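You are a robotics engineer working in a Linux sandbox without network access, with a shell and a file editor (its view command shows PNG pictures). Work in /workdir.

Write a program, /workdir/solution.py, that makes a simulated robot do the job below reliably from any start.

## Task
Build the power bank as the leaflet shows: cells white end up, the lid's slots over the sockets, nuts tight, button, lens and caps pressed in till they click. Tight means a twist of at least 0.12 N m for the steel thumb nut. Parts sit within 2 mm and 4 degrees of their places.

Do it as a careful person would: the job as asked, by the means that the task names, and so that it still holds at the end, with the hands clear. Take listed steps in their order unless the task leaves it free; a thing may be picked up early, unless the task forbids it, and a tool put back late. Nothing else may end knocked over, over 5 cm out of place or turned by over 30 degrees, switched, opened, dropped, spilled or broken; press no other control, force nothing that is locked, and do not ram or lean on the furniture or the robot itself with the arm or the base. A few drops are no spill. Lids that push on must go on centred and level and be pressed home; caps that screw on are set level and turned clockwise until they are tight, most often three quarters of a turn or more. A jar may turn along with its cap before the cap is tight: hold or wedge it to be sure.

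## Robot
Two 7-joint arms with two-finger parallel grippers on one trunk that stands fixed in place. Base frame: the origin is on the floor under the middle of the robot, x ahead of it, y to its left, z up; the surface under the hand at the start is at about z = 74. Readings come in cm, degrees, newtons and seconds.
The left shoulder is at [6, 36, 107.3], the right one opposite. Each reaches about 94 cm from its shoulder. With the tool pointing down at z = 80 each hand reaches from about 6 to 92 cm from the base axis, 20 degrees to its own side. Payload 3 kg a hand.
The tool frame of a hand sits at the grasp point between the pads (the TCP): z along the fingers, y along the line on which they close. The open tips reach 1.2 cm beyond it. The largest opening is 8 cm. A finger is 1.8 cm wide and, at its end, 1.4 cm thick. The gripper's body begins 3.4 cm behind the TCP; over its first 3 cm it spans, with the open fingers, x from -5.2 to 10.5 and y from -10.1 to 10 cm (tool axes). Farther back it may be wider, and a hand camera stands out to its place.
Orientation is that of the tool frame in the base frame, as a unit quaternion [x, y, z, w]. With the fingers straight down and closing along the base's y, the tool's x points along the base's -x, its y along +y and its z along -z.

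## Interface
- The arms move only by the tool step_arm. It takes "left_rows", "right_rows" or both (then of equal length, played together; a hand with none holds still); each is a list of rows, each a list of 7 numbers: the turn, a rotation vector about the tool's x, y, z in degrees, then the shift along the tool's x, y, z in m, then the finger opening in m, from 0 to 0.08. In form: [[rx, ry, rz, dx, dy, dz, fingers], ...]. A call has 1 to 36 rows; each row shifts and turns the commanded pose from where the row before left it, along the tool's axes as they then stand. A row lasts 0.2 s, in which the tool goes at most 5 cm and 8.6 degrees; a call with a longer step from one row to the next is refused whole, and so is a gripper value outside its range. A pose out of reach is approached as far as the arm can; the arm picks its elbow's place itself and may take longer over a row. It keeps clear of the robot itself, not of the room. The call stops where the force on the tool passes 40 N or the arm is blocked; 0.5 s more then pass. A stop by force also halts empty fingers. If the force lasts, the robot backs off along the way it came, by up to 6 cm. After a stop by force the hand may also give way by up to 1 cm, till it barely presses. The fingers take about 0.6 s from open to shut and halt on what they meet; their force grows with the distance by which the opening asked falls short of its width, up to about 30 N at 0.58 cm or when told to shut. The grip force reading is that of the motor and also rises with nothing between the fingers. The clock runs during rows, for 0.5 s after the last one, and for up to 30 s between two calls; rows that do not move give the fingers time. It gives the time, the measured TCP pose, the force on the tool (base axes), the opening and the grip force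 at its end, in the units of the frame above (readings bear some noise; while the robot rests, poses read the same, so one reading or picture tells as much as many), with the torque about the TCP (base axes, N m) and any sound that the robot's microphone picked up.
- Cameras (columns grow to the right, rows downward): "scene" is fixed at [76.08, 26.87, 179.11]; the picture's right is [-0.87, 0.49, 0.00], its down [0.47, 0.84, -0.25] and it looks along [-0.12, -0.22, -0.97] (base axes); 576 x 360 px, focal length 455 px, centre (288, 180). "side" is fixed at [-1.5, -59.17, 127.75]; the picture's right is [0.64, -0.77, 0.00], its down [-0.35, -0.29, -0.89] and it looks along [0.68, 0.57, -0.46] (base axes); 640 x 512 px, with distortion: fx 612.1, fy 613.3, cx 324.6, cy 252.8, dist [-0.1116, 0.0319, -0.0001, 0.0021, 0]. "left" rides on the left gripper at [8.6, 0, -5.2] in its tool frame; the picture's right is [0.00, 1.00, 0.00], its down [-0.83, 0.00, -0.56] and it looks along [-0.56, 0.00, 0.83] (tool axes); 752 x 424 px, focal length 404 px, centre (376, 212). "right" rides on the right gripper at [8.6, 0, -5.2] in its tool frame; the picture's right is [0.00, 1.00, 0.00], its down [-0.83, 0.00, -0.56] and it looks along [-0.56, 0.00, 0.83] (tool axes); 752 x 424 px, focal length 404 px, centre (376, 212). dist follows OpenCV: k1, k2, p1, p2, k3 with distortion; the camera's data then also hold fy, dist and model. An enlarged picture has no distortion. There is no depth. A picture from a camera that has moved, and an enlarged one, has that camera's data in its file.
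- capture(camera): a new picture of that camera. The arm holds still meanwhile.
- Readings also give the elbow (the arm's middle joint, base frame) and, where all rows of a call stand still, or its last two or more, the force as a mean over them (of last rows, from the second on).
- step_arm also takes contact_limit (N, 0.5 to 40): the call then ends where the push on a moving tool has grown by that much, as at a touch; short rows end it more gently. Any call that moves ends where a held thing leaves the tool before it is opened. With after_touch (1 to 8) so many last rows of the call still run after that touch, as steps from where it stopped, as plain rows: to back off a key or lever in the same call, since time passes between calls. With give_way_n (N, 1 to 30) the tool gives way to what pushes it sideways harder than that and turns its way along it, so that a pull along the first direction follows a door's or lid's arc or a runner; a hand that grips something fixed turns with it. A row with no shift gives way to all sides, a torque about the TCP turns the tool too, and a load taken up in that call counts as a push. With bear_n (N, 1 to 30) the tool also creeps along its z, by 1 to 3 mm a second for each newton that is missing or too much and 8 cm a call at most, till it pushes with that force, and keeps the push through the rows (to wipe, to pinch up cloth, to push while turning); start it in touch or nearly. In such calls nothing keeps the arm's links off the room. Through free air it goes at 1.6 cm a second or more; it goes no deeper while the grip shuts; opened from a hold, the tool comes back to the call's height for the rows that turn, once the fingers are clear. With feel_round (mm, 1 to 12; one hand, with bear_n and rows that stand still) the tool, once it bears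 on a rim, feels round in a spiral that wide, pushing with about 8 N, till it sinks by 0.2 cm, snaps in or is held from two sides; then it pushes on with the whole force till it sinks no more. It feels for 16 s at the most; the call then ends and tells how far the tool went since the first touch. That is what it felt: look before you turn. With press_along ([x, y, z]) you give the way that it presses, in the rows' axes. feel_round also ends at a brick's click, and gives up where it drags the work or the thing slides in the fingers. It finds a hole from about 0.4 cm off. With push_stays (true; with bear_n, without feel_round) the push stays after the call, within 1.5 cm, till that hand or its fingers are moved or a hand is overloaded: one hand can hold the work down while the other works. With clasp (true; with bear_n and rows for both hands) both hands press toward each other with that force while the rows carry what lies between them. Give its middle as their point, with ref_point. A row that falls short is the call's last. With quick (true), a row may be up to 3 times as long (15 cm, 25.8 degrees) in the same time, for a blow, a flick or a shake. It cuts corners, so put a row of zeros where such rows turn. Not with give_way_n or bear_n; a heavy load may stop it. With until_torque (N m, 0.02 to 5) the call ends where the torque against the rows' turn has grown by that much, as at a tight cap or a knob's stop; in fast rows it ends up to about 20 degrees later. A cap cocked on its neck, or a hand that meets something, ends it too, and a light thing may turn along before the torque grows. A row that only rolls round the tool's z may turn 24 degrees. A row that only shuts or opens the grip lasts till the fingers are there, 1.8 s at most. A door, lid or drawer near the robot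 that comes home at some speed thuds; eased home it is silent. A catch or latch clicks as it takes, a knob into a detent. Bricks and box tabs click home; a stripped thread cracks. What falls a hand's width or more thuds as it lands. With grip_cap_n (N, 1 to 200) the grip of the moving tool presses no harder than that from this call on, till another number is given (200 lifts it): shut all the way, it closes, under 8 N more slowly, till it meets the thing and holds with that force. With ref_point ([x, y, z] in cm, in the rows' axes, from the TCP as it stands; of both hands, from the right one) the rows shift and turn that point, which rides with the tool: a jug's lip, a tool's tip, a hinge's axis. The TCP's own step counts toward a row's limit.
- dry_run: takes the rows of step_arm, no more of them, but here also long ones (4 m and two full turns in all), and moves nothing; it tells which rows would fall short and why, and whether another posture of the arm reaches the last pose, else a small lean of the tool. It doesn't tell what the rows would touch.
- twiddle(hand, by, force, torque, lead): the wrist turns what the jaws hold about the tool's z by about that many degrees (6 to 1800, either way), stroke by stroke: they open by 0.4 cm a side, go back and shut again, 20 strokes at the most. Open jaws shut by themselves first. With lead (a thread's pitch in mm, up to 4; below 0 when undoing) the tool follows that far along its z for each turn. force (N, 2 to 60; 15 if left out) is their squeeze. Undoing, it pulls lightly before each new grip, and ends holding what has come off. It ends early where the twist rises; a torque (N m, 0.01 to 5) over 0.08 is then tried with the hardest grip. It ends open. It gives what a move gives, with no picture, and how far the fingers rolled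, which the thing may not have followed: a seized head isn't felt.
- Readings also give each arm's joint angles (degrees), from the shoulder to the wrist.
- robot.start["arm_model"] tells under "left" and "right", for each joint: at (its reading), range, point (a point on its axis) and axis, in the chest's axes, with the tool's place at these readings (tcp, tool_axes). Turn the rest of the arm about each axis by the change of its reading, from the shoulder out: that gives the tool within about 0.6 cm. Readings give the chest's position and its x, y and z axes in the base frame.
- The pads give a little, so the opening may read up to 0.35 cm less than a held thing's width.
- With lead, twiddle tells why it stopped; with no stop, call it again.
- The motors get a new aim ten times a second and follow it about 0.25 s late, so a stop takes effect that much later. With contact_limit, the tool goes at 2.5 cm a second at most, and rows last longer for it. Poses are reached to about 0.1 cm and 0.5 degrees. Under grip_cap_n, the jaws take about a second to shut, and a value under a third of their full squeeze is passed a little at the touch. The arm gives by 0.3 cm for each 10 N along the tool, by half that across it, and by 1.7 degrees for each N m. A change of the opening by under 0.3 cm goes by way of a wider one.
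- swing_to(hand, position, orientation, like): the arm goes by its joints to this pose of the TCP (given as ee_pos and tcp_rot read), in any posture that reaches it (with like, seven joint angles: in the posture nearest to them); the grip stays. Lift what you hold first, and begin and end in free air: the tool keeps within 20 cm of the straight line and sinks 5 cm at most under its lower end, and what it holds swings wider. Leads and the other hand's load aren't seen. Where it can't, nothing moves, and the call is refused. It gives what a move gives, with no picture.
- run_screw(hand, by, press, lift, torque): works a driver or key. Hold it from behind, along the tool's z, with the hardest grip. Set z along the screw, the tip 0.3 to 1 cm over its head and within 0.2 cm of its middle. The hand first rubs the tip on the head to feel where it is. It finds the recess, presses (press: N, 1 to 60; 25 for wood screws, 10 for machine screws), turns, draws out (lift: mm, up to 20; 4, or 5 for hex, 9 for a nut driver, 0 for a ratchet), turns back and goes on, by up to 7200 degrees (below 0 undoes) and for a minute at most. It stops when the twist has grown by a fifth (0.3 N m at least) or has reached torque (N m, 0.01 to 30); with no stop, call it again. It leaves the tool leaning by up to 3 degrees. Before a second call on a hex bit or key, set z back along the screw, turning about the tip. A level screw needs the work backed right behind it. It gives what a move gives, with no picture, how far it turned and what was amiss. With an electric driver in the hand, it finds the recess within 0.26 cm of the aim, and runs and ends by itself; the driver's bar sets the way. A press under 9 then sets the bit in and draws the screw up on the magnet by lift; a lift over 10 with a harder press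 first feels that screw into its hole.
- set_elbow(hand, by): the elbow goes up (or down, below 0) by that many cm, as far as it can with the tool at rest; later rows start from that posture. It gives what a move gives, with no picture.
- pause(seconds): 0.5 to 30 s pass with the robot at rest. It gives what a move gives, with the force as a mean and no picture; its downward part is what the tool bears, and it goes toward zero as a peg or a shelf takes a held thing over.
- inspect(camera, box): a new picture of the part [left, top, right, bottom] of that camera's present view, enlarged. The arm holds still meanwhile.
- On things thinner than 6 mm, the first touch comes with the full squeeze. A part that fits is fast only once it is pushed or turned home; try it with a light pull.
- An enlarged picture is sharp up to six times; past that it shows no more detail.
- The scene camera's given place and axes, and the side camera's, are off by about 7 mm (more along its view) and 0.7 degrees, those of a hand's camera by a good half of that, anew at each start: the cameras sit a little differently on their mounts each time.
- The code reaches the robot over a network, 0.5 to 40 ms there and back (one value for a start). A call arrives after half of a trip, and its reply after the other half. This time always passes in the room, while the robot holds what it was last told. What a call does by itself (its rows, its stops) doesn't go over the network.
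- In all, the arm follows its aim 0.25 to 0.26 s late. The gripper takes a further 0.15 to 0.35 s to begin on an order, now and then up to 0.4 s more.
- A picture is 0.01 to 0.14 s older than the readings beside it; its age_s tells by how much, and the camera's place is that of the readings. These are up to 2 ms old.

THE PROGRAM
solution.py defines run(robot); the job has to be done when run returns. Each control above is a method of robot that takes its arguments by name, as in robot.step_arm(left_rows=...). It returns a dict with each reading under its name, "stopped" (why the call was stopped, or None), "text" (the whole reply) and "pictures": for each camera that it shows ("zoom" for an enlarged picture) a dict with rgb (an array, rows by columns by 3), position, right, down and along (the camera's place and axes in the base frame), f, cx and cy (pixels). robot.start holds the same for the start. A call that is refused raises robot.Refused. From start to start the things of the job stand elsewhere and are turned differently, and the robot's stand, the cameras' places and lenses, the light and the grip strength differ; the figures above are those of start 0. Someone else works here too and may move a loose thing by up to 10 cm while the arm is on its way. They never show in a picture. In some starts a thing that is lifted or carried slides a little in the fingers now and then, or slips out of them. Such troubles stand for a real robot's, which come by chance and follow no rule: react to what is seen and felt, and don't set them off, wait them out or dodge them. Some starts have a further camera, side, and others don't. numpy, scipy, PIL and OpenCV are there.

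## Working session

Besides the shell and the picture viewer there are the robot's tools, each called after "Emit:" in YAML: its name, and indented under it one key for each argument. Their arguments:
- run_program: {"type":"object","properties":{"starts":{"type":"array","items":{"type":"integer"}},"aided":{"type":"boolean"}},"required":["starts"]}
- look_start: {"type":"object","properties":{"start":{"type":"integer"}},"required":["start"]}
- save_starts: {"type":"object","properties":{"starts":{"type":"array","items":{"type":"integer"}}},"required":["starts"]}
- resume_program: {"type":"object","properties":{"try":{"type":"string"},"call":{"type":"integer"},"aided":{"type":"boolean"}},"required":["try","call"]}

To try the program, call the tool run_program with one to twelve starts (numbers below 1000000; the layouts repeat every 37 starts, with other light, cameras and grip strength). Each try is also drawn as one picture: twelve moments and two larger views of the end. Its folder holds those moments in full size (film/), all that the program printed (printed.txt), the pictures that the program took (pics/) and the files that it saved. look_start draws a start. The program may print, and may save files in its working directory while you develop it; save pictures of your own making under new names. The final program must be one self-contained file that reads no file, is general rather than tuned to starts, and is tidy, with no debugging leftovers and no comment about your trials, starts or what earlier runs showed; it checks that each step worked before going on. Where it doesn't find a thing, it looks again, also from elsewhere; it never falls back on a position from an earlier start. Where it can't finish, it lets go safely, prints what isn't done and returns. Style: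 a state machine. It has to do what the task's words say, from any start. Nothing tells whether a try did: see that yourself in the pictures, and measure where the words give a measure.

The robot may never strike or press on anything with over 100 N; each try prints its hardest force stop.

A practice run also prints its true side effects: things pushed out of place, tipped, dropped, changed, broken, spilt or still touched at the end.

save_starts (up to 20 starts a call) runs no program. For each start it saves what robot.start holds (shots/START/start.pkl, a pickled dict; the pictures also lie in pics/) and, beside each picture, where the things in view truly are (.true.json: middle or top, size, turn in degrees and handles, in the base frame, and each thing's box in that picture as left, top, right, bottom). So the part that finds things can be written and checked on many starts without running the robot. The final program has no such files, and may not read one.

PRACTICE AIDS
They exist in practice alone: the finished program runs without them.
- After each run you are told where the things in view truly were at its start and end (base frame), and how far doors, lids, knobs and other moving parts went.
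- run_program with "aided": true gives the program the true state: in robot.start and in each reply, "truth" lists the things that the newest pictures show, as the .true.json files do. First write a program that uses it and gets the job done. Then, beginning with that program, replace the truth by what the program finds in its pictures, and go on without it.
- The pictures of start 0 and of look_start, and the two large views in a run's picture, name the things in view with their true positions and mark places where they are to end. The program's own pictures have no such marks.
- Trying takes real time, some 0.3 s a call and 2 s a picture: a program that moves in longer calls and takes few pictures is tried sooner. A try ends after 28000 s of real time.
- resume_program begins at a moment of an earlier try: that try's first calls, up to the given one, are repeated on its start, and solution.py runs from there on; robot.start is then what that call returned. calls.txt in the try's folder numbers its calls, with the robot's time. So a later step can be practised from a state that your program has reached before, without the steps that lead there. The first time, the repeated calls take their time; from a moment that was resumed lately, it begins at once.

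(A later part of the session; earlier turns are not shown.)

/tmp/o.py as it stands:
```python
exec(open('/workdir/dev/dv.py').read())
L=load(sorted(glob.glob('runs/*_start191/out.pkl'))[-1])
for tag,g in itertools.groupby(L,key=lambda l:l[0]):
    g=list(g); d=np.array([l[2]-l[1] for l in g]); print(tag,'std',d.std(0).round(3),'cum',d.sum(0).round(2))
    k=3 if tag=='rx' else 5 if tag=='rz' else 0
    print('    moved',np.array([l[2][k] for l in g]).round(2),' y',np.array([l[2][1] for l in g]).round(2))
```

```bash
cd /workdir; cat src/k_job.py
```

```text
# ----------------------------------------------------------------------------------------------
# The job, as a state machine: each state is a method that returns the next one
# ----------------------------------------------------------------------------------------------

MAX_SETBACKS, MAX_MOVES = 7, 24         # for one step of the leaflet
TOUCH, GRIP = 4.0, 25.0                 # N
TIGHT = 0.2                             # N m
NUDGES = [(0, 0), (0, 0), (0, 0.09), (0, -0.09), (0.09, 0), (-0.09, 0), (0.12, 0.12), (-0.12, -0.12)]


class Job(Workplace):
    def __init__(self, robot):
        super().__init__(robot)
        self.steps = list(STEPS)
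        self.pictures = []
        self.move = None            # the one being made
        self.tally = Counter()      # of setbacks, moves and tries in the present step
        self.trouble = None
        self.datum = None           # the pose in which the step's place is given: the base's, or as the lid has settled

    @property
    def step(self):
        return self.steps[0]

    def planner(self):
        return Planner(self.rig, self.bench.things(), self.step.kind, self.step, self.datum @ shift(*self.step.place))

    def run(self):
        state = self.survey
        while state:
            try:
                state = state()
            except Rethink:
                state = self.plan if state in (self.pick, self.hand_over, self.put_down, self.drag, self.carry) else state
            except (Setback, self.rig.robot.Refused) as trouble:
                self.trouble = trouble
                self.tally["setbacks"] += 1
                state = self.recover if self.tally["setbacks"] <= MAX_SETBACKS + 3 else self.report

    # Looking

    def survey(self):
        for hand in self.rig.hands if self.bench else []:
            self.park(hand)
        self.pictures = self.photograph_table()
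        return self.take_stock if self.bench else self.calibrate

    def calibrate(self):
        views = [wide for _, wide, _ in self.pictures]
        rough = find_furniture(views, views, BASE, range(-180, 0, 10))
        if rough is None:
            raise Setback("the base is not to be seen")
        bases = [self.calibrate_camera(hand, rough) for hand in self.rig.hands]
        if any(base is None for base in bases) or distance(bases[0][:3, 3], bases[1][:3, 3]) > 0.2:
            raise Setback("the cameras don't agree on the base")
        self.datum = bases[0] @ twist(untwist(inverse(bases[0]) @ bases[1]) / 2)
        self.bench = Bench(self.datum)
        for hand, wide, quarters in self.pictures:
            for view in (wide, *quarters):
                view.set_mount(hand.mount)
        return self.take_stock

    def take_stock(self):
        self.bench.take_stock([wide for _, wide, _ in self.pictures], [v for *_, views in self.pictures for v in views])
        self.pictures = []
        return self.choose

    def choose(self):
        if not self.steps:
            return self.finish
        if self.bench.suspect():
            return self.examine
        if self.looks["survey"] < 3 and any(map(self.bench.missing, KINDS)):
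            return self.survey
        if not any(part.kind is self.step.kind for part in self.bench.loose):
            raise Setback(f"no {self.step.kind.name} is to be seen")
        return self.plan

    def examine(self):
        """Has a close look at something that may be a part."""
        suspect, best = self.bench.suspect(), None
        if views := self.close_views(suspect):
            size, screens = suspect.kind.size, self.bench.things(but=suspect)
            levels = self.bench.levels(suspect.middle, 0.45 * size + 0.2)
            fits = [fit_near(views, kind, suspect.middle, 0.7 + 0.1 * size + suspect.leeway, levels, screens,
                             0.05 if kind.small else 0.15, True, suspect.pose) for kind in lookalikes(suspect.kind)]
            best = right_way_round(views, max(fits, key=lambda part: part.score), screens)
            best.sure = best.score > 0.6 - 0.02 * self.tally["setbacks"] and colour_match(views, best, screens) > 0.3
        self.bench.replace(suspect, best if best and best.sure else None)
        return self.choose

    def plan(self):
        self.tally["moves"] += 1
        if self.tally["moves"] > MAX_MOVES:
            self.trouble = Setback(f"the {self.step.kind.name} doesn't get to its place")
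            return self.give_up
        route = next_route(self.rig, self.bench, self.steps, self.datum, self.held)
        if not route:
            self.trouble = Setback(f"there is no way to get the {self.step.kind.name} to its place")
            if self.held:
                return self.let_go
            raise self.trouble
        self.move = route[0]
        return getattr(self, self.move.name)

    # Getting hold of a part

    def hover(self):
        """Goes over the move's part and has a last look at it. Returns the tool pose to go down to."""
        move = self.move
        hand, part = move.hand, move.part
        self.park(self.rig.other(hand))
        self.travel(hand, hover_over(move.tool), move.tool, opening=max(move.opening, 3.0))
        views, screens = [hand.zoom(part.skin, 0.8)], self.bench.things(but=part)
        seen = right_way_round(views, fit_part(views, part.kind, part.pose, 0.25, screens), screens)
        if seen.score < 0.42:
            self.bench.loose.remove(part)
            raise Setback(f"the {part.kind.name} is not where it was seen")
        if seen.pose[:3, 2] @ part.pose[:3, 2] < 0:
            part.pose = seen.pose
            raise Rethink(f"the {part.kind.name} lies the other way round")
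        if part.kind.symmetry == ROUND and abs(part.pose[2, 2]) > 0.99:
            seen.pose = placed(part.pose, seen.pose[:3, 3])
        tool, part.pose = seen.pose @ inverse(part.pose) @ move.tool, seen.pose
        hand.opening = move.opening
        hand.settle(hover_over(tool), within=0.12)
        return tool

    def pick(self):
        hand, part = self.move.hand, self.move.part
        tool = self.hover()
        self.bench.loose.remove(part)
        thin = np.ptp(part.skin[:, 2]) < 0.6        # then the fingertips go right down to what it lies on
        touched = (hand.move(raised(tool, 0.5), pace=0.5, rest=0, contact_limit=TOUCH)
                   or hand.settle(raised(tool, -0.3 * thin), pace=0.2 - 0.1 * thin, within=0.07, contact_limit=TOUCH - 2 * thin))
        if touched and hand.pose[2, 3] > tool[2, 3] + 0.25:
            raise Setback(f"the {hand.name} hand met something on its way down to the {part.kind.name}")
        self.take(hand, part, self.move.result.hold)
        if stopped := hand.move(raised(hand.aim, 1.5), pace=0.5, rest=0) or hand.move(hover_over(tool), pace=2, rest=0):
            raise Setback(f"the {part.kind.name} didn't come along: {stopped}")
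        return self.plan

    def take(self, hand, part, hold):
        """Shuts the fingers on a part and takes note of the hold."""
        opening = hand.opening
        hand.grip(GRIP)
        if not (0.2 if hold.rough else hold.width - 0.35) < hand.width < hold.width + 0.25:
            hand.move(opening=opening, rest=3)
            raise Setback(f"the {hand.name} hand didn't get hold of the {part.kind.name}")
        grip = inverse(part.pose) @ hand.pose
        meant = min((t @ hold.grip for t in part.kind.turns), key=lambda meant: turn_between(meant, grip))
        off = untwist(inverse(meant) @ grip)
        width = round(hand.width + 0.1, 1) if hold.rough else hold.width
        self.held = Held(hand, part.kind, replace(hold, grip=meant @ twist(off * [1, 0, 1, 0, 1, 0]), width=width))
        self.rig.drops = self.tally["measures"] = 0

    def measure(self):
        """Shows the held part to the other hand's camera."""
        hand, helper = self.held.hand, self.rig.other(self.held.hand)
        self.tally["measures"] += 1
        self.park(helper)
        self.travel(hand, pointing(MEETING_POINT + 4 * EZ, tipped(-90 * hand.side, 45), 20 * hand.side))
        self.travel(helper, helper.seeing(self.held.part.middle, 21, tipped(90 * hand.side, 42), 90 * hand.side), opening=MAX_OPENING)
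        measured = self.measure_hold(helper)
        self.park(helper)
        self.trouble = Setback(f"the {self.held.kind.name} is not to be made out in the fingers")
        return self.plan if measured else self.let_go

    def hand_over(self):
        move = self.move
        giver, taker, width = self.held.hand, move.hand, self.held.hold.width
        self.park(taker)
        self.travel(giver, move.part.pose @ self.held.hold.grip)
        self.travel(taker, move.tool @ shift(0, 0, -11), move.tool, opening=max(move.opening, 3.0))
        taker.move(move.tool @ shift(0, 0, -4), pace=2, rest=2)
        try:
            self.measure_hold(taker)
            part = self.held.part
            tool = part.pose @ inverse(move.part.pose) @ move.tool
            if distance(tool[:3, 3], move.tool[:3, 3]) < 1.5 and turn_between(tool, move.tool) < 8:
                taker.opening = move.opening
                taker.settle(tool @ shift(0, 0, -2.5), pace=1, within=0.15)
                touched = taker.settle(tool, pace=0.25, contact_limit=TOUCH - 1)
                if touched and apply(inverse(tool), taker.pose[:3, 3])[2] < -0.25:
                    raise Setback(f"the hands met before the {part.kind.name} was between the fingers")
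                self.take(taker, part, move.result.hold)
                giver.move(opening=width + 1.2, rest=3)
        finally:
            free = self.rig.other(self.held.hand)
            free.move(free.aim @ shift(0, 0, -1.5), pace=0.5, rest=0)
            free.move(free.aim @ shift(0, 0, -9), rest=0)
        self.park(free)
        return self.plan

    def put_down(self):
        move, held = self.move, self.held
        hand = move.hand
        self.park(self.rig.other(hand))
        self.travel(hand, raised(move.tool, 3), move.tool)
        if not self.still_held():
            raise Setback(f"the {held.kind.name} has left the {hand.name} hand")
        if self.tally["measures"] < 2 and not held.hold.rough and self.has_slid():
            return self.measure
        doubt = 1.8 if held.hold.rough else 0.6
        if not hand.move(raised(move.tool, doubt), pace=0.5, rest=0, contact_limit=TOUCH):
            hand.move(raised(move.tool, move.rise - 0.25), pace=0.1, contact_limit=TOUCH - 1.5)
        if self.rig.drops or hand.pose[2, 3] > move.tool[2, 3] + doubt:
            self.bench.strangers.append((Shape().block(0, 0, 0, 8, 8, 8), shift(*move.part.middle[:2], TABLE)))
            raise Setback(f"the {held.kind.name} didn't get down to the table")
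        move.part.pose = shift(*(hand.pose - move.tool)[:2, 3]) @ move.part.pose
        self.bench.loose.append(move.part)
        self.release(move.opening)
        return self.choose

    def release(self, opening, rise=4.0):
        hand, self.held = self.held.hand, None
        hand.move(opening=opening, rest=3)
        hand.move(raised(hand.aim, 1.0), pace=0.5, rest=0)
        hand.move(raised(hand.aim, rise - 1.0), pace=1.5, rest=2)

    def drag(self):
        move = self.move
        hand, part = move.hand, move.part
        tool = self.hover()
        self.bench.loose.remove(part)
        if not hand.move(raised(tool, 1.5), pace=0.5, rest=0, contact_limit=TOUCH):
            hand.move(raised(tool, -0.8), pace=0.15, contact_limit=TOUCH - 1)
        if hand.pose[2, 3] > tool[2, 3] + 0.6:
            raise Setback(f"the {hand.name} hand met something on its way down to the {part.kind.name}")
        hand.bear(6, shift(*move.slide) @ hand.aim, pace=0.4)
        hand.move(raised(hand.aim, 5), pace=1.5)
        leeway = (0.25 if part.kind.small else 0.15) * np.linalg.norm(move.slide)
        self.bench.loose.append(Part(part.kind, shift(*0.85 * move.slide) @ part.pose, 1.0, leeway=leeway))
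        return self.choose

    # Putting a part in its place

    def carry(self):
        """Takes the held part over its place."""
        move = self.move
        clear = max(self.planner().site(None).fine.intrusion(move.part.skin, 0.5), self.step.entry, move.rise) + 1.2
        self.park(self.rig.other(move.hand))
        self.travel(move.hand, raised(move.tool, clear), raised(move.tool, move.rise))
        if self.tally["measures"] < 2 and self.has_slid():
            return self.measure
        return self.enter

    def enter(self):
        """Lowers the part into its place, and draws back a little to try anew where it meets a rim."""
        step, held, move = self.step, self.held, self.move
        hand, foot, start = held.hand, apply(inverse(held.hold.grip), (0, 0, 0)), held.hand.aim
        tool = shift(*self.datum[:3, :2] @ NUDGES[self.tally["entries"] % len(NUDGES)]) @ move.tool
        near, low = max(step.entry, move.rise) + 0.15, max(move.rise + 0.12, step.stand)

        def height():
            return hand.pose[2, 3] - tool[2, 3]

        self.rig.clicks = 0
        if height() > near + 2:
            hand.settle(placed(tool, (*tool[:2, 3], start[2, 3])), foot, within=0.08)
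        for _ in range(3):
            if hand.settle(raised(tool, near), foot, pace=0.5, contact_limit=TOUCH) and height() > near + 0.3:
                break
            touched = hand.move(raised(tool, move.rise or -0.25), pace=0.15 if near - move.rise < 3 else 0.3, contact_limit=TOUCH)
            if held.kind in PLUGS and low < height() < step.entry + 0.1 and self.still_held():
                hand.bear(9, rest=3, feel_round=2)
            if not self.still_held():
                raise Setback(f"the {held.kind.name} has left the {hand.name} hand")
            if not touched or height() < low:
                if held.kind is NUT:
                    return self.tighten
                self.release(move.opening)
                return self.press if held.kind in PLUGS else self.check
            near = height() + 0.25
            hand.move(raised(hand.aim, 0.25), pace=0.25, rest=0)
        self.tally["entries"] += 1
        hand.move(placed(hand.aim, (*hand.aim[:2, 3], start[2, 3])), pace=0.5, rest=0)
        return self.measure if self.tally["entries"] % 3 == 1 else self.plan

    def in_place(self, views, target):
        """The part as the views show it about its place, free in height; None if it is not there."""
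        screens = self.bench.fixed()
        pose = fit_pose(views, target.kind.shape, target.pose, [0.06, 0.06, 0.25, 1.5, 1.5, 1.5], 0.25, screens,
                        about=placed(self.datum, target.pose[:3, 3]))
        seen = Part(target.kind, pose, support(views, target.kind.shape, pose, screens, 0.04))
        return right_way_round(views, seen, screens) if seen.score > 0.35 else None

    def tighten(self):
        """Runs the nut down its stud till it is tight."""
        hand, target = self.move.hand, self.move.part
        self.held, nut = None, raised(target.pose, 0.4)
        for bout in range(8):
            reply = self.rig.call("twiddle", hand=hand.name, by=1500 if bout else 700, force=30, torque=TIGHT, lead=0.8)
            hand.aim, hand.opening = hand.pose, hand.width
            self.tally["fast"] = "rose to the torque" in reply["text"]
            if self.tally["fast"] or not (seen := self.in_place([hand.zoom(target.skin, 1.0)], Part(NUT, nut))):
                break
            nut = placed(nut, (*nut[:2, 3], seen.pose[2, 3]))
            hand.settle(pointing(nut[:3, 3] + (0.4 + FINGER_TIP) * EZ, -EZ, tool_yaw(hand.aim)), pace=0.2, contact_limit=TOUCH)
        hand.move(raised(hand.aim, 4), pace=1, rest=2)
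        return self.check

    def press(self):
        """Presses a plug home with the shut fingertips."""
        hand, target = self.move.hand, self.move.part
        top = (*target.pose[:2, 3], target.skin[:, 2].max() + FINGER_TIP)
        tool = min((pointing(top, -EZ, yaw_of(self.datum) + yaw) for yaw in (0, 180)), key=lambda tool: abs(hand.roll(tool)))
        tool = leaned_out(hand, tool) if hand.stretch(tool) > MAX_STRETCH - 1 else tool
        if not self.rig.clicks and self.in_place([hand.zoom(target.skin, 0.8)], target):
            hand.move(raised(tool, 3.5), rest=0)
            hand.grip(20)
            hand.settle(raised(tool, 0.9), pace=1, within=0.1)
            for force in (5, 14, 22, 30):
                if not self.rig.clicks and (force == 5 or hand.pose[2, 3] < tool[2, 3] + 0.5):
                    hand.move(raised(tool, -0.04 * force - 0.3), pace=0.08, contact_limit=force)
            self.tally["fast"] = hand.pose[2, 3] < tool[2, 3] + 0.12
            hand.move(raised(tool, 4), pace=1.5, rest=2, opening=4.0)
        self.tally["fast"] |= self.rig.clicks > 0
        return self.check

    def check(self):
        """Looks whether the part just put in is in its place. If not, it counts as loose again."""
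        hand, target = self.move.hand, self.move.part

        def rightly_placed(seen):
            off = seen.pose[:3, 3] - target.pose[:3, 3]
            return (np.abs(off[:2]).max() < 0.17 and -0.17 - 0.13 * target.kind.small < off[2] < 0.17
                    and angle_between(seen.pose[:3, 2], target.pose[:3, 2]) < 3.5)

        seen = self.in_place([hand.zoom(target.skin, 0.8)], target)
        if not (seen and rightly_placed(seen)):
            seen = self.in_place(self.close_views(target), target)
        if not (seen and rightly_placed(seen)) or (target.kind.small and not self.tally["fast"]):
            self.tally["setbacks"] += 1
            self.trouble = Setback(f"the {target.kind.name} doesn't sit as it should")
            self.bench.loose.append(Part(target.kind, (seen or target).pose, 1.0, leeway=0.5))
            return self.choose if self.tally["setbacks"] <= MAX_SETBACKS else self.give_up
        self.bench.built.append(seen if target.kind is LID else target)
        self.steps.pop(0)
        self.tally.clear()
        for hand in self.rig.hands:
            hand.barred.clear()
        return self.find_lid if self.steps and self.step.kind is BUTTON else self.choose

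    def find_lid(self):
        """Measures where the nuts have fixed the lid, whose holes the plugs go by."""
        lid = next(part for part in self.bench.built if part.kind is LID)
        screens = [part.body for part in self.bench.built if part.kind is NUT]
        for _ in range(3):
            views = self.close_views(lid)
            pose = fit_pose(views, LID.shape, lid.pose, [0.1, 0.1, 0.1, 0.1, 0.1, 1], 0.15, screens)
            if support(views, LID.shape, pose, screens) > 0.5:
                lid.pose, self.datum = pose, pose @ shift(0, 0, -LID_SEAT)
                break
        return self.choose

    # Setbacks, and the end

    def recover(self):
        if self.held and not self.still_held():
            self.held = None
        for hand in self.rig.hands:
            if hand.aim[2, 3] < CLEAR_HEIGHT + 2:
                hand.move(at_least(hand.aim, CLEAR_HEIGHT + 2), pace=2)
        if self.tally["setbacks"] > MAX_SETBACKS:
            return self.give_up
        return self.plan if self.held else self.survey

    def let_go(self):
        """Sets the held part down as it hangs, on a bare patch of the table."""
        hand, kind = self.held.hand, self.held.kind
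        spot, _ = Planner(self.rig, self.bench.things(), kind).free_site
        self.park(self.rig.other(hand))
        upright = pointing((*spot, TABLE + 4 + kind.size), -EZ, hand.heading(spot) - 45 * hand.side)
        self.travel(hand, upright)
        hand.move(placed(upright, (*spot, TABLE + FINGER_TIP - 0.2)), pace=0.3, contact_limit=TOUCH - 1)
        self.release(min(hand.width + 1.4, MAX_OPENING), 10)
        raise self.trouble

    def give_up(self):
        self.tally["setbacks"] = max(self.tally["setbacks"], MAX_SETBACKS)
        return self.let_go if self.held else self.finish

    def finish(self):
        for hand in self.rig.hands:
            self.park(hand)
        return self.report

    def report(self):
        if self.steps:
            left = Counter(step.kind.name for step in self.steps)
            print(f"Stopped because {self.trouble}. Not put in: {', '.join(f'{n} x {name}' for name, n in left.items())}.")
        else:
            print("The power bank is built.")


def run(robot):
    Job(robot).run()
```

```bash
cd /workdir; cat dev/dbg.py dev/xl.py dev/o.py dev/mk dev/lg dev/ev dev/ed.py dev/lk.py dev/tp; ls; ls runs 2>/dev/null | tail -5; df -h . | tail -1; free -m
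```

```text
# ---- debug wrapper ----
import io,resource,traceback,os
class Spy:
    def __init__(s,robot,n=0): s.robot=robot; s.start=robot.start; s.Refused=robot.Refused; s.n=n; s.t=robot.start.get('time_s',0)
    def __getattr__(s,name):
        def f(**k):
            s.n+=1
            try: r=getattr(s.robot,name)(**k)
            except s.Refused as e: note(f'   #{s.n} {name} REFUSED {e}'); raise
            s.t=r.get('time_s',s.t)
            if 'truth' in r and r['truth']: s.truth=r['truth']
            if name in('capture','inspect'): return r
            txt=' | '.join(l for l in r['text'].split('\n') if l and not l.startswith(('left_','right_','chest','time_s','truth','left joints','right joints')))
            txt=txt.replace("the force on the tool changed by as much as was asked; the commanded pose now lies on the row's line, as far along as the tool got",'TOUCH')
            if name=='dry_run':
                if 'every row is in reach' not in txt: note(f'   #{s.n} dry {txt[:260]}')
                return r
            hs=[h for h in('left','right') if h+'_rows' in k or k.get('hand')==h]; o={a:b for a,b in k.items() if not a.endswith('_rows') and a!='hand'}
            d=[]
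            for h in hs:
                H=getattr(JOB.rig,h); p=np.array(r[h+'_ee_pos'])
                d.append(f"{h[0].upper()}{len(k.get(h+'_rows',[]))} {p[0]:.2f},{p[1]:.2f},{p[2]-74:.2f} err{(p-H.aim[:3,3]).round(2)} F{np.round(r.get(h+'_mean force',r[h+'_ft_force']),1)} w{r[h+'_width']} q{','.join(str(round(a)) for a in r[h+'_joint angles'])}")
            note(f"   #{s.n} {s.t:.0f}s {name[:4]} {' '.join(d)} {o or ''} {txt[:300]}")
            return r
        return f
def note(*a):
    with open('log.txt','a') as f: print(*a,file=f)
def globs():
    g={f'k{i}':k for i,k in enumerate(KINDS)}; g.update({f's{i}':k.shape for i,k in enumerate(KINDS)}); g.update({f'step{i}':s for i,s in enumerate(STEPS)})
    g.update(BASE=BASE,TRAY=TRAY,RACK=RACK,LEAFLET=LEAFLET); return g
def snap(J,state):
    ids={id(v):k for k,v in globs().items()}; ids.update({id(J.rig):'rig',id(J.rig.left):'left',id(J.rig.right):'right'})
    class P(pickle.Pickler):
        def persistent_id(s,o):
            if isinstance(o,type) and o.__name__ in globals() and globals()[o.__name__] is o and o.__module__==Job.__module__: return 'class:'+o.__name__
            return ids.get(id(o))
        def reducer_override(s,o):
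            if type(o).__module__==Job.__module__ and not isinstance(o,type):
                return (object.__new__,(type(o),),o.__dict__)
            return NotImplemented
    b=io.BytesIO(); d={k:v for k,v in J.__dict__.items() if k not in('rig','pictures','trouble') and not callable(v)}
    P(b).dump(dict(job=d,hands={h.name:{k:v for k,v in h.__dict__.items() if k!='rig'} for h in J.rig.hands}))
    with open('states.pkl','ab') as f: pickle.dump((J.rig.robot.n,state,b.getvalue()),f)
def unsnap(J,blob):
    g=globs(); g.update(rig=J.rig,left=J.rig.left,right=J.rig.right)
    class U(pickle.Unpickler):
        def persistent_load(s,k): return globals()[k[6:]] if k.startswith('class:') else g[k]
    d=U(io.BytesIO(blob)).load(); J.__dict__.update(d['job'])
    for h in J.rig.hands: h.__dict__.update(d['hands'][h.name])
def stream(path):
    with open(path,'rb') as f:
        while True:
            try: yield pickle.load(f)
            except EOFError: return
def shot(tag,views,kind,before,after,score):
    vs=[dict(view=1,png=cv2.imencode('.jpg',v.rgb,[1,96,cv2.IMWRITE_JPEG_SAMPLING_FACTOR,cv2.IMWRITE_JPEG_SAMPLING_FACTOR_444])[1].tobytes(),f=v.f,cx=v.centre[0]+.5,cy=v.centre[1]+.5,tool=v.tool,mount=inverse(v.tool)@v.pose,width=getattr(v,'width',8)) for v in views]
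    with open('looks.pkl','ab') as f: pickle.dump(dict(n=JOB.rig.robot.n,tag=tag,views=vs,kind=kind.name,before=before,after=after,score=score),f)
    note(f"  look#{JOB.rig.robot.n} {tag} {kind.name} score {score:.2f} moved",None if after is None else np.r_[after[:3,3]-before[:3,3],untwist(after@inverse(before))[3:]].round(2))
RECENT=[]
_pic2=Hand.picture
def _picture2(self,box=None):
    v=_pic2(self,box); RECENT.append(v); del RECENT[:-4]; return v
Hand.picture=_picture2
def pmode(p):
    u=p.pose[2,:3]; k=np.abs(u).argmax(); return ('+-'[int(u[k]<0)]+'xyz'[k])+('' if abs(u[k])>.997 else f'~{math.degrees(math.acos(abs(u[k]))):.0f}')
def mdesc(m): return f"{m.name}{m.hand.name[0].upper()}t{angle_between(m.tool[:3,2],-EZ):.0f}y{tool_yaw(m.tool):.0f}o{m.opening:.2f}^{m.rise:.2f}c{m.cost:.1f}"
_route=next_route
def next_route(*a,**k):
    r=_route(*a,**k); note('  route',r and (r[0].part.kind.name,pmode(r[0].part),r[0].part.middle.round(2)),r and ' > '.join(map(mdesc,r))); return r
def run(robot):
    global JOB
    n=0
    if RESUME:
        n,sname,blob=[x for x in stream(f'/workdir/{RESUME[0]}/states.pkl') if x[0]==RESUME[1]][RESUME[2] if len(RESUME)>2 else -1]
        fake=dict(f=403.7,cx=376,cy=212,rgb=np.zeros((424,752,3))); robot.start['pictures']=dict(left=fake,right=fake)
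    J=JOB=Job(Spy(robot,n)); events=[]
    if RESUME:
        unsnap(J,blob)
        for h in J.rig.hands: h.read(robot.start)
    if not RESUME and (keepsteps:=PART.get(int(os.getcwd().split('start')[-1]) if 'start' in os.getcwd() else 0,PART.get(None))):
        J.steps=[STEPS[k] for k in keepsteps]; ts0=J.take_stock
    instrument(J)
    def wrapstate(name):
        f=getattr(J,name)
        def g():
            kn=J.step.kind.name if J.steps else ''
            note(f"== #{J.rig.robot.n} {J.rig.robot.t:.0f}s cpu{time.process_time():.0f} {name} {kn}({STEPS.index(J.step) if J.steps else 20})")
            if name in SNAPS: snap(J,name)
            try: return f()
            except Setback as e:
                note('!! SETBACK',e); events.append(f'#{J.rig.robot.n} {str(e)[:75]}')
                if SKIP and 'no way' in str(e) and J.step.kind.small and not J.held: J.steps.pop(0); return J.choose
                raise
            except J.rig.robot.Refused as e: events.append(f'#{J.rig.robot.n} refused {e}'); raise
        g.__name__=name; setattr(J,name,g)
    for name in STATES:
        if hasattr(J,name): wrapstate(name)
    if RESUME: J.survey,first=getattr(J,sname),J.survey; old=J.survey; J.survey=lambda:(setattr(J,'survey',first),old)[1]
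    try: J.run()
    except Exception: print(traceback.format_exc()[-900:])
    print(f'{J.rig.robot.t:.0f}s calls {J.rig.robot.n} cpu {time.process_time():.0f} MB {resource.getrusage(0).ru_maxrss//1000}',*events[:8],sep='; ')
STATES='survey calibrate take_stock choose examine plan pick measure hand_over put_down drag carry enter tighten press check find_lid recover let_go give_up finish report'.split()
SNAPS={'choose','plan','press','tighten','check','recover','finish','enter','measure'}
def instrument(J):
    ts,hs,mh,fih,hov,inp=J.take_stock,J.has_slid,J.measure_hold,J.fits_in_hand,J.hover,J.in_place; F=[]
    def take_stock():
        J.surveys=getattr(J,'surveys',0)+1; keep('out' if J.surveys==1 else f'out{J.rig.robot.n}',dict(truth=J.rig.robot.start.get('truth'),survey=[dict(hand=h.name,full=w,tiles=t) for h,w,t in J.pictures],cal={h.name:dict(mount=h.mount,base=J.datum) for h in J.rig.hands}))
        s=ts(); B=J.bench; note('  stock',' '.join(f'{p.kind.name[:4]}{pmode(p)}@{p.middle[0]:.1f},{p.middle[1]:.1f}:{p.score:.2f}' for p in B.loose),'missing',[k.name for k in KINDS if B.missing(k)]); return s
    J.take_stock=take_stock
    def fits(*h):
        F.clear()
        for f in fih(*h): F.append(f); yield f
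    J.fits_in_hand=fits
    def has_slid():
        held=J.held; r=hs(); b=max(F,key=lambda f:f[0]); shot('hand',RECENT[-1:],held.kind,held.part.pose,b[1],b[0]); note(f'  as thought {F[0][0]:.2f}','SLID' if r else ''); return r
    J.has_slid=has_slid
    def measure_hold(helper):
        held=J.held; before=held.part.pose; r=mh(helper); b=max(F,key=lambda f:f[0]); shot('two',RECENT[-2:],held.kind,before,b[1],b[0]); pads=held.hand.pose@shift(0,0,.6)
        note(f'  as thought {F[0][0]:.2f}',r,'in tool',untwist(inverse(pads)@held.part.pose@inverse(before)@pads).round(2)); return r
    J.measure_hold=measure_hold
    global fit_part
    _fp=fit_part
    def hover():
        global fit_part
        def fp(views,kind,guess,*a,**k):
            r=_fp(views,kind,guess,*a,**k); shot('hover',views,kind,guess,r.pose,r.score); return r
        fit_part=fp
        try: return hov()
        finally: fit_part=_fp
    J.hover=hover
    def in_place(views,target,*a,**k):
        r=inp(views,target,*a,**k); shot('place',views,target.kind,target.pose,r and r.pose,r.score if r else 0); return r
    J.in_place=in_place
    _rep=Bench.replace
    def replace(B,suspect,part):
        shot('examine',RECENT[-2:],part.kind if part else suspect.kind,suspect.pose,part and part.pose,part.score if part else 0); return _rep(B,suspect,part)
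    Bench.replace=replace
RESUME=None; SKIP=False; PART={}
# ---- development helpers (not part of the solution) ----
import pickle,time
np.set_printoptions(precision=3,suppress=True,linewidth=170)
def keep(name,obj):
    def slim(o):
        if isinstance(o,View):
            return dict(view=1,png=cv2.imencode('.png',o.rgb)[1].tobytes(),f=o.f,cx=o.centre[0]+.5,cy=o.centre[1]+.5,tool=o.tool,mount=inverse(o.tool)@o.pose,width=getattr(o,'width',None))
        if isinstance(o,dict): return {k:slim(v) for k,v in o.items()}
        if isinstance(o,(list,tuple)): return [slim(v) for v in o]
        return o
    pickle.dump(slim(obj),open(name+'.pkl','wb'))
_pic=Hand.picture
def _picture(self,box=None):
    v=_pic(self,box); v.width=self.width; return v
Hand.picture=_picture
def said(rig):
    skip=('left_','right_','chest','time_s','truth','left joints','right joints')
    return ' | '.join(l for l in rig.reply['text'].split('\n') if l and not l.startswith(skip))
def rig0(robot):
    if 'left' not in robot.start.get('pictures',{}):
        fake=dict(f=403.7,cx=376,cy=212,rgb=np.zeros((424,752,3)))
        robot.start['pictures']=dict(left=fake,right=fake)
    rig=Rig(robot); N=rig.left.mount
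    rig.right.mount=N@twist([-0.319,-0.071,0.2,0.181,0.167,-0.225]); rig.left.mount=N@twist([-0.211,-0.194,-0.187,-0.015,-0.189,0.022])
    return rig
BASE0=flat(69.003,5.005,74.0,-90.02)
def lift(p,dz): return shift(0,0,dz)@p
def at_z(p,z): return placed(p,np.r_[p[:2,3],z])
def travel(h,goal,z=96,**k):
    z=max(z,goal[2,3]); return h.move(at_z(h.aim,max(z,h.aim[2,3])),at_z(goal,z),goal,**k)
def err(h,goal=None): 
    g=h.aim if goal is None else goal; return np.r_[h.pose[:3,3]-g[:3,3],untwist(h.pose@inverse(g))[3:]]
def log(h,tag,goal=None): print(tag,'z',round(h.pose[2,3]-TABLE,2),'err',err(h,goal).round(2),'F',h.force.round(1),'w',h.width,'gf',h.rig.reply[h.name+'_gripper_force'],'t',h.rig.reply['time_s'],said(h.rig))
def grip(yaw,tip): return pointing((0,0,tip+FINGER_TIP),-EZ,yaw)
OUT={}
def xpick(h,shape,P,g,wide,tag,spread=[.3,.3,.05,1,1,3],cap=15,rnd=False):
    travel(h,lift(P@g,5),opening=wide,rest=2)
    v=h.zoom(apply(P,shape.skin),.6); Q=fit_pose([v],shape,P,spread,.3); print(tag,'found',untwist(inverse(P)@Q),support([v],shape,Q)); OUT[tag+'_pre']=v
    P=placed(P,Q[:3,3]) if rnd else Q
    goal=P@g
    h.move(lift(goal,.8),pace=2); s=h.move(goal,pace=.4,contact_limit=5); log(h,'at')
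    h.move(opening=0,rest=1,grip_cap_n=cap); log(h,'shut')
    g=inverse(P)@h.pose; g[1,3]=0 if abs(g[1,1])>.9 else g[1,3]
    h.move(lift(h.aim,2),pace=1); 
    return g
def xinhand(h,shape,g,tag,spread=[.2,.1,.1,2,2,2]):
    P=h.pose@inverse(g); v=h.zoom(apply(P,shape.skin),.4); OUT[tag+'_in']=v
    Q=fit_pose([v],shape,P,spread,.2); print(tag,'in hand',untwist(inverse(P)@Q),support([v],shape,Q)); OUT[tag+'_inpose']=Q
    return inverse(Q)@h.pose
def xput(h,shape,S,g,tag,entry,release,wide,limit=4,spread=[.2,.1,.1,2,2,2]):
    travel(h,lift(S@g,entry+1.5),rest=2,pace=3,z=max(96,(S@g)[2,3]+entry+2))
    g=xinhand(h,shape,g,tag,spread); goal=S@g
    h.move(lift(goal,entry+.5),pace=1); h.move(lift(goal,entry+.2),pace=.2); log(h,'near')
    s=h.move(lift(goal,release),pace=0.15 if entry-release<2 else .3,contact_limit=limit); log(h,'down',goal)
    if wide is not None:
        h.move(opening=wide,rest=3); h.move(lift(h.aim,4),pace=1.5,rest=2); xcheck(h,shape,S,tag)
    return g
def xcheck(h,shape,S,tag):
    v=h.zoom(apply(S,shape.skin),.6); OUT[tag+'_seat']=v
    Q=fit_pose([v],shape,S,[.15,.15,.3,1,1,1],.3); print(tag,'seated',untwist(inverse(S)@Q),support([v],shape,Q))
def park(h): travel(h,pointing((42,38*h.side,108)),z=102)
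_said=said
def said(rig): return _said(rig).replace('the force on the tool changed by as much as was asked; the commanded pose now lies on the row\'s line, as far along as the tool got','TOUCH')
def truthof(rig,name,near):
    t=[t for t in rig.reply.get('truth',[]) if name in t['name']] if isinstance(rig.reply.get('truth'),list) else [t for t in rig.reply['truth']['things'] if name in t['name']]
    return min(t,key=lambda t:distance(t['centre'][:2],near[:2]))
def xget(h,name,shape,P,g,wide,tag,**k):
    for attempt in range(4):
        travel(h,lift(P@g,5),opening=wide,rest=2)
        try:
            t=truthof(h.rig,name,P[:3,3])
            if distance(t['centre'][:2],P[:2,3])>.25: print('moved',t); P=flat(*t['centre'][:2],P[2,3],yaw_of(P)+wrap(t['yaw']-yaw_of(P),180))
        except Exception as e: print('no truth',e)
        G=xpick(h,shape,P,g,wide,tag,**k); w=h.width
        s=h.move(lift(h.aim,3),pace=2,rest=3); log(h,'lifted')
        if h.width>.5*w and w>.05: return G
    raise RuntimeError('lost')
SKIP=True; MAX_SETBACKS=4
#!/bin/bash
cd /workdir; cat src/*.py dev/xl.py "$@" > solution.py; python3 -m py_compile solution.py && wc -l solution.py
#!/bin/bash
# lg run from to : compact log
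awk -v a=$2 -v b=${3:-99999} '{if(match($0,/#[0-9]+/)){n=substr($0,RSTART+1,RLENGTH-1)+0}} n>=a&&n<=b' /workdir/runs/$1/log.txt | sed -E "s/\{.position.*\}//; s/\{.contact_limit.: ([0-9.]+)\}/cl\1/; s/; the commanded pose is now the measured one//; s/ +/ /g; s/\[ /[/g; s/array//; s/stopped in row/@row/; s/ \((left|right) hand\)//" | cut -c1-${W:-210}
#!/bin/bash
# ev run [from] [to] : only states, routes, looks, troubles
awk -v a=${2:-0} -v b=${3:-99999} '{if(match($0,/#[0-9]+/)){n=substr($0,RSTART+1,RLENGTH-1)+0}} n>=a&&n<=b' /workdir/runs/$1/log.txt | grep -E "${P:-route|look|SLID|!!|stock|heard|left the tool|REFUSED|dry|in tool|recover|measure|drag|put_down}" | sed -E "s/\{.position.*\}//; s/\{.contact_limit.: ([0-9.]+)\}/cl\1/; s/; the commanded pose is now the measured one//; s/ +/ /g; s/\[ /[/g; s/array//; s/stopped in row/@row/; s/ \((left|right) hand\)//; s/q-?[0-9]+(,-?[0-9]+){6}//; s/ cpu[0-9]+//" | cut -c1-${W:-200}
def sub(path, old, new, count=1):
    path='/workdir/'+path; s=open(path).read()
    assert s.count(old)>=1, (path, old[:70])
    assert count!=1 or s.count(old)==1, ('many', path, old[:70])
    open(path,'w').write(s.replace(old,new))
def between(path, a, b, new):
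    path='/workdir/'+path; s=open(path).read(); i=s.index(a); j=s.index(b,i) if b else len(s)
    open(path,'w').write(s[:i]+new+s[j:])
exec(open('/workdir/dev/dv.py').read())
def stream(path):
    with open(path,'rb') as f:
        while True:
            try: yield pickle.load(f)
            except EOFError: return
def fatv(o):
    v=View(dict(o,rgb=cv2.imdecode(np.frombuffer(o['png'],np.uint8),1)),o['tool'],o['mount'],[(finger_solids(o['width']),o['tool'])]); v.width=o['width']; return v
def looks(run,ns=None,tag=None,kind=None):
    for L in stream(f'/workdir/runs/{run}/looks.pkl'):
        if (ns is None or L['n'] in ns) and (tag is None or L['tag']==tag) and (kind is None or L['kind']==kind):
            L['views']=[fatv(v) for v in L['views']]; L['k']=KIND[L['kind']]; yield L
def state(run,n,i=-1):
    import io
    g={f'k{i}':k for i,k in enumerate(KINDS)}; g.update({f's{i}':k.shape for i,k in enumerate(KINDS)}); g.update({f'step{i}':s for i,s in enumerate(STEPS)}); g.update(BASE=BASE,TRAY=TRAY,RACK=RACK,LEAFLET=LEAFLET)
    class R:
        Refused=KeyError
        start=dict(pictures={h:dict(f=403.7,cx=376,cy=212,rgb=np.zeros((424,752,3))) for h in('left','right')},**{h+k:v for h in('left','right') for k,v in(('_ee_pos',[42,40,108]),('_tcp_rot',[0,1,0,0]),('_width',8),('_ft_force',[0,0,0]),('_joint angles',[0]*7))})
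    J=Job(R); g.update(rig=J.rig,left=J.rig.left,right=J.rig.right)
    class U(pickle.Unpickler):
        def persistent_load(s,k): return globals()[k[6:]] if k.startswith('class:') else g[k]
    m,name,blob=[x for x in stream(f'/workdir/runs/{run}/states.pkl') if x[0]<=n][i]
    d=U(io.BytesIO(blob)).load(); J.__dict__.update(d['job'])
    for h in J.rig.hands: h.__dict__.update(d['hands'][h.name])
    return J
if __name__=='__main__' and len(sys.argv)>1 and sys.argv[0].endswith('lk.py'):
    ims=[]
    for a in sys.argv[1:]:
        run,ns=a.split(':')
        for L in looks(run,list(map(int,ns.split(',')))):
            for v in L['views']: ims.append(label(overlay(v,[(L['k'].shape,L['before'] if L['after'] is None else L['after'])],gain=1.2),f"{run[-3:]} #{L['n']} {L['tag']} {L['score']:.2f}"))
    grid(ims,2 if len(ims)<=4 else 3,scale=.8 if len(ims)<=4 else .62)
#!/bin/bash
export OMP_NUM_THREADS=1; cd /workdir
L=$(ls data/bench*.pkl | sed -E 's/.*bench([0-9]+).pkl/\1/')
(python3 dev/tplan.py $(echo "$L" | awk 'NR%2') > /tmp/tp1.txt 2>&1 &  python3 dev/tplan.py $(echo "$L" | awk 'NR%2==0') > /tmp/tp2.txt 2>&1; wait); sort /tmp/tp1.txt /tmp/tp2.txt | cut -c1-${W:-420}
__pycache__
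backup
data
dev
pics
runs
shots
solution.py
src
start0
v
040_start254
040_start255
040_start256
040_start257
040_start258
/dev/vda        252G  5.0G   77G   7% /
               total        used        free      shared  buff/cache   available
Mem:            3987         366        3491          13         373        3620
Swap:              0           0           0
```

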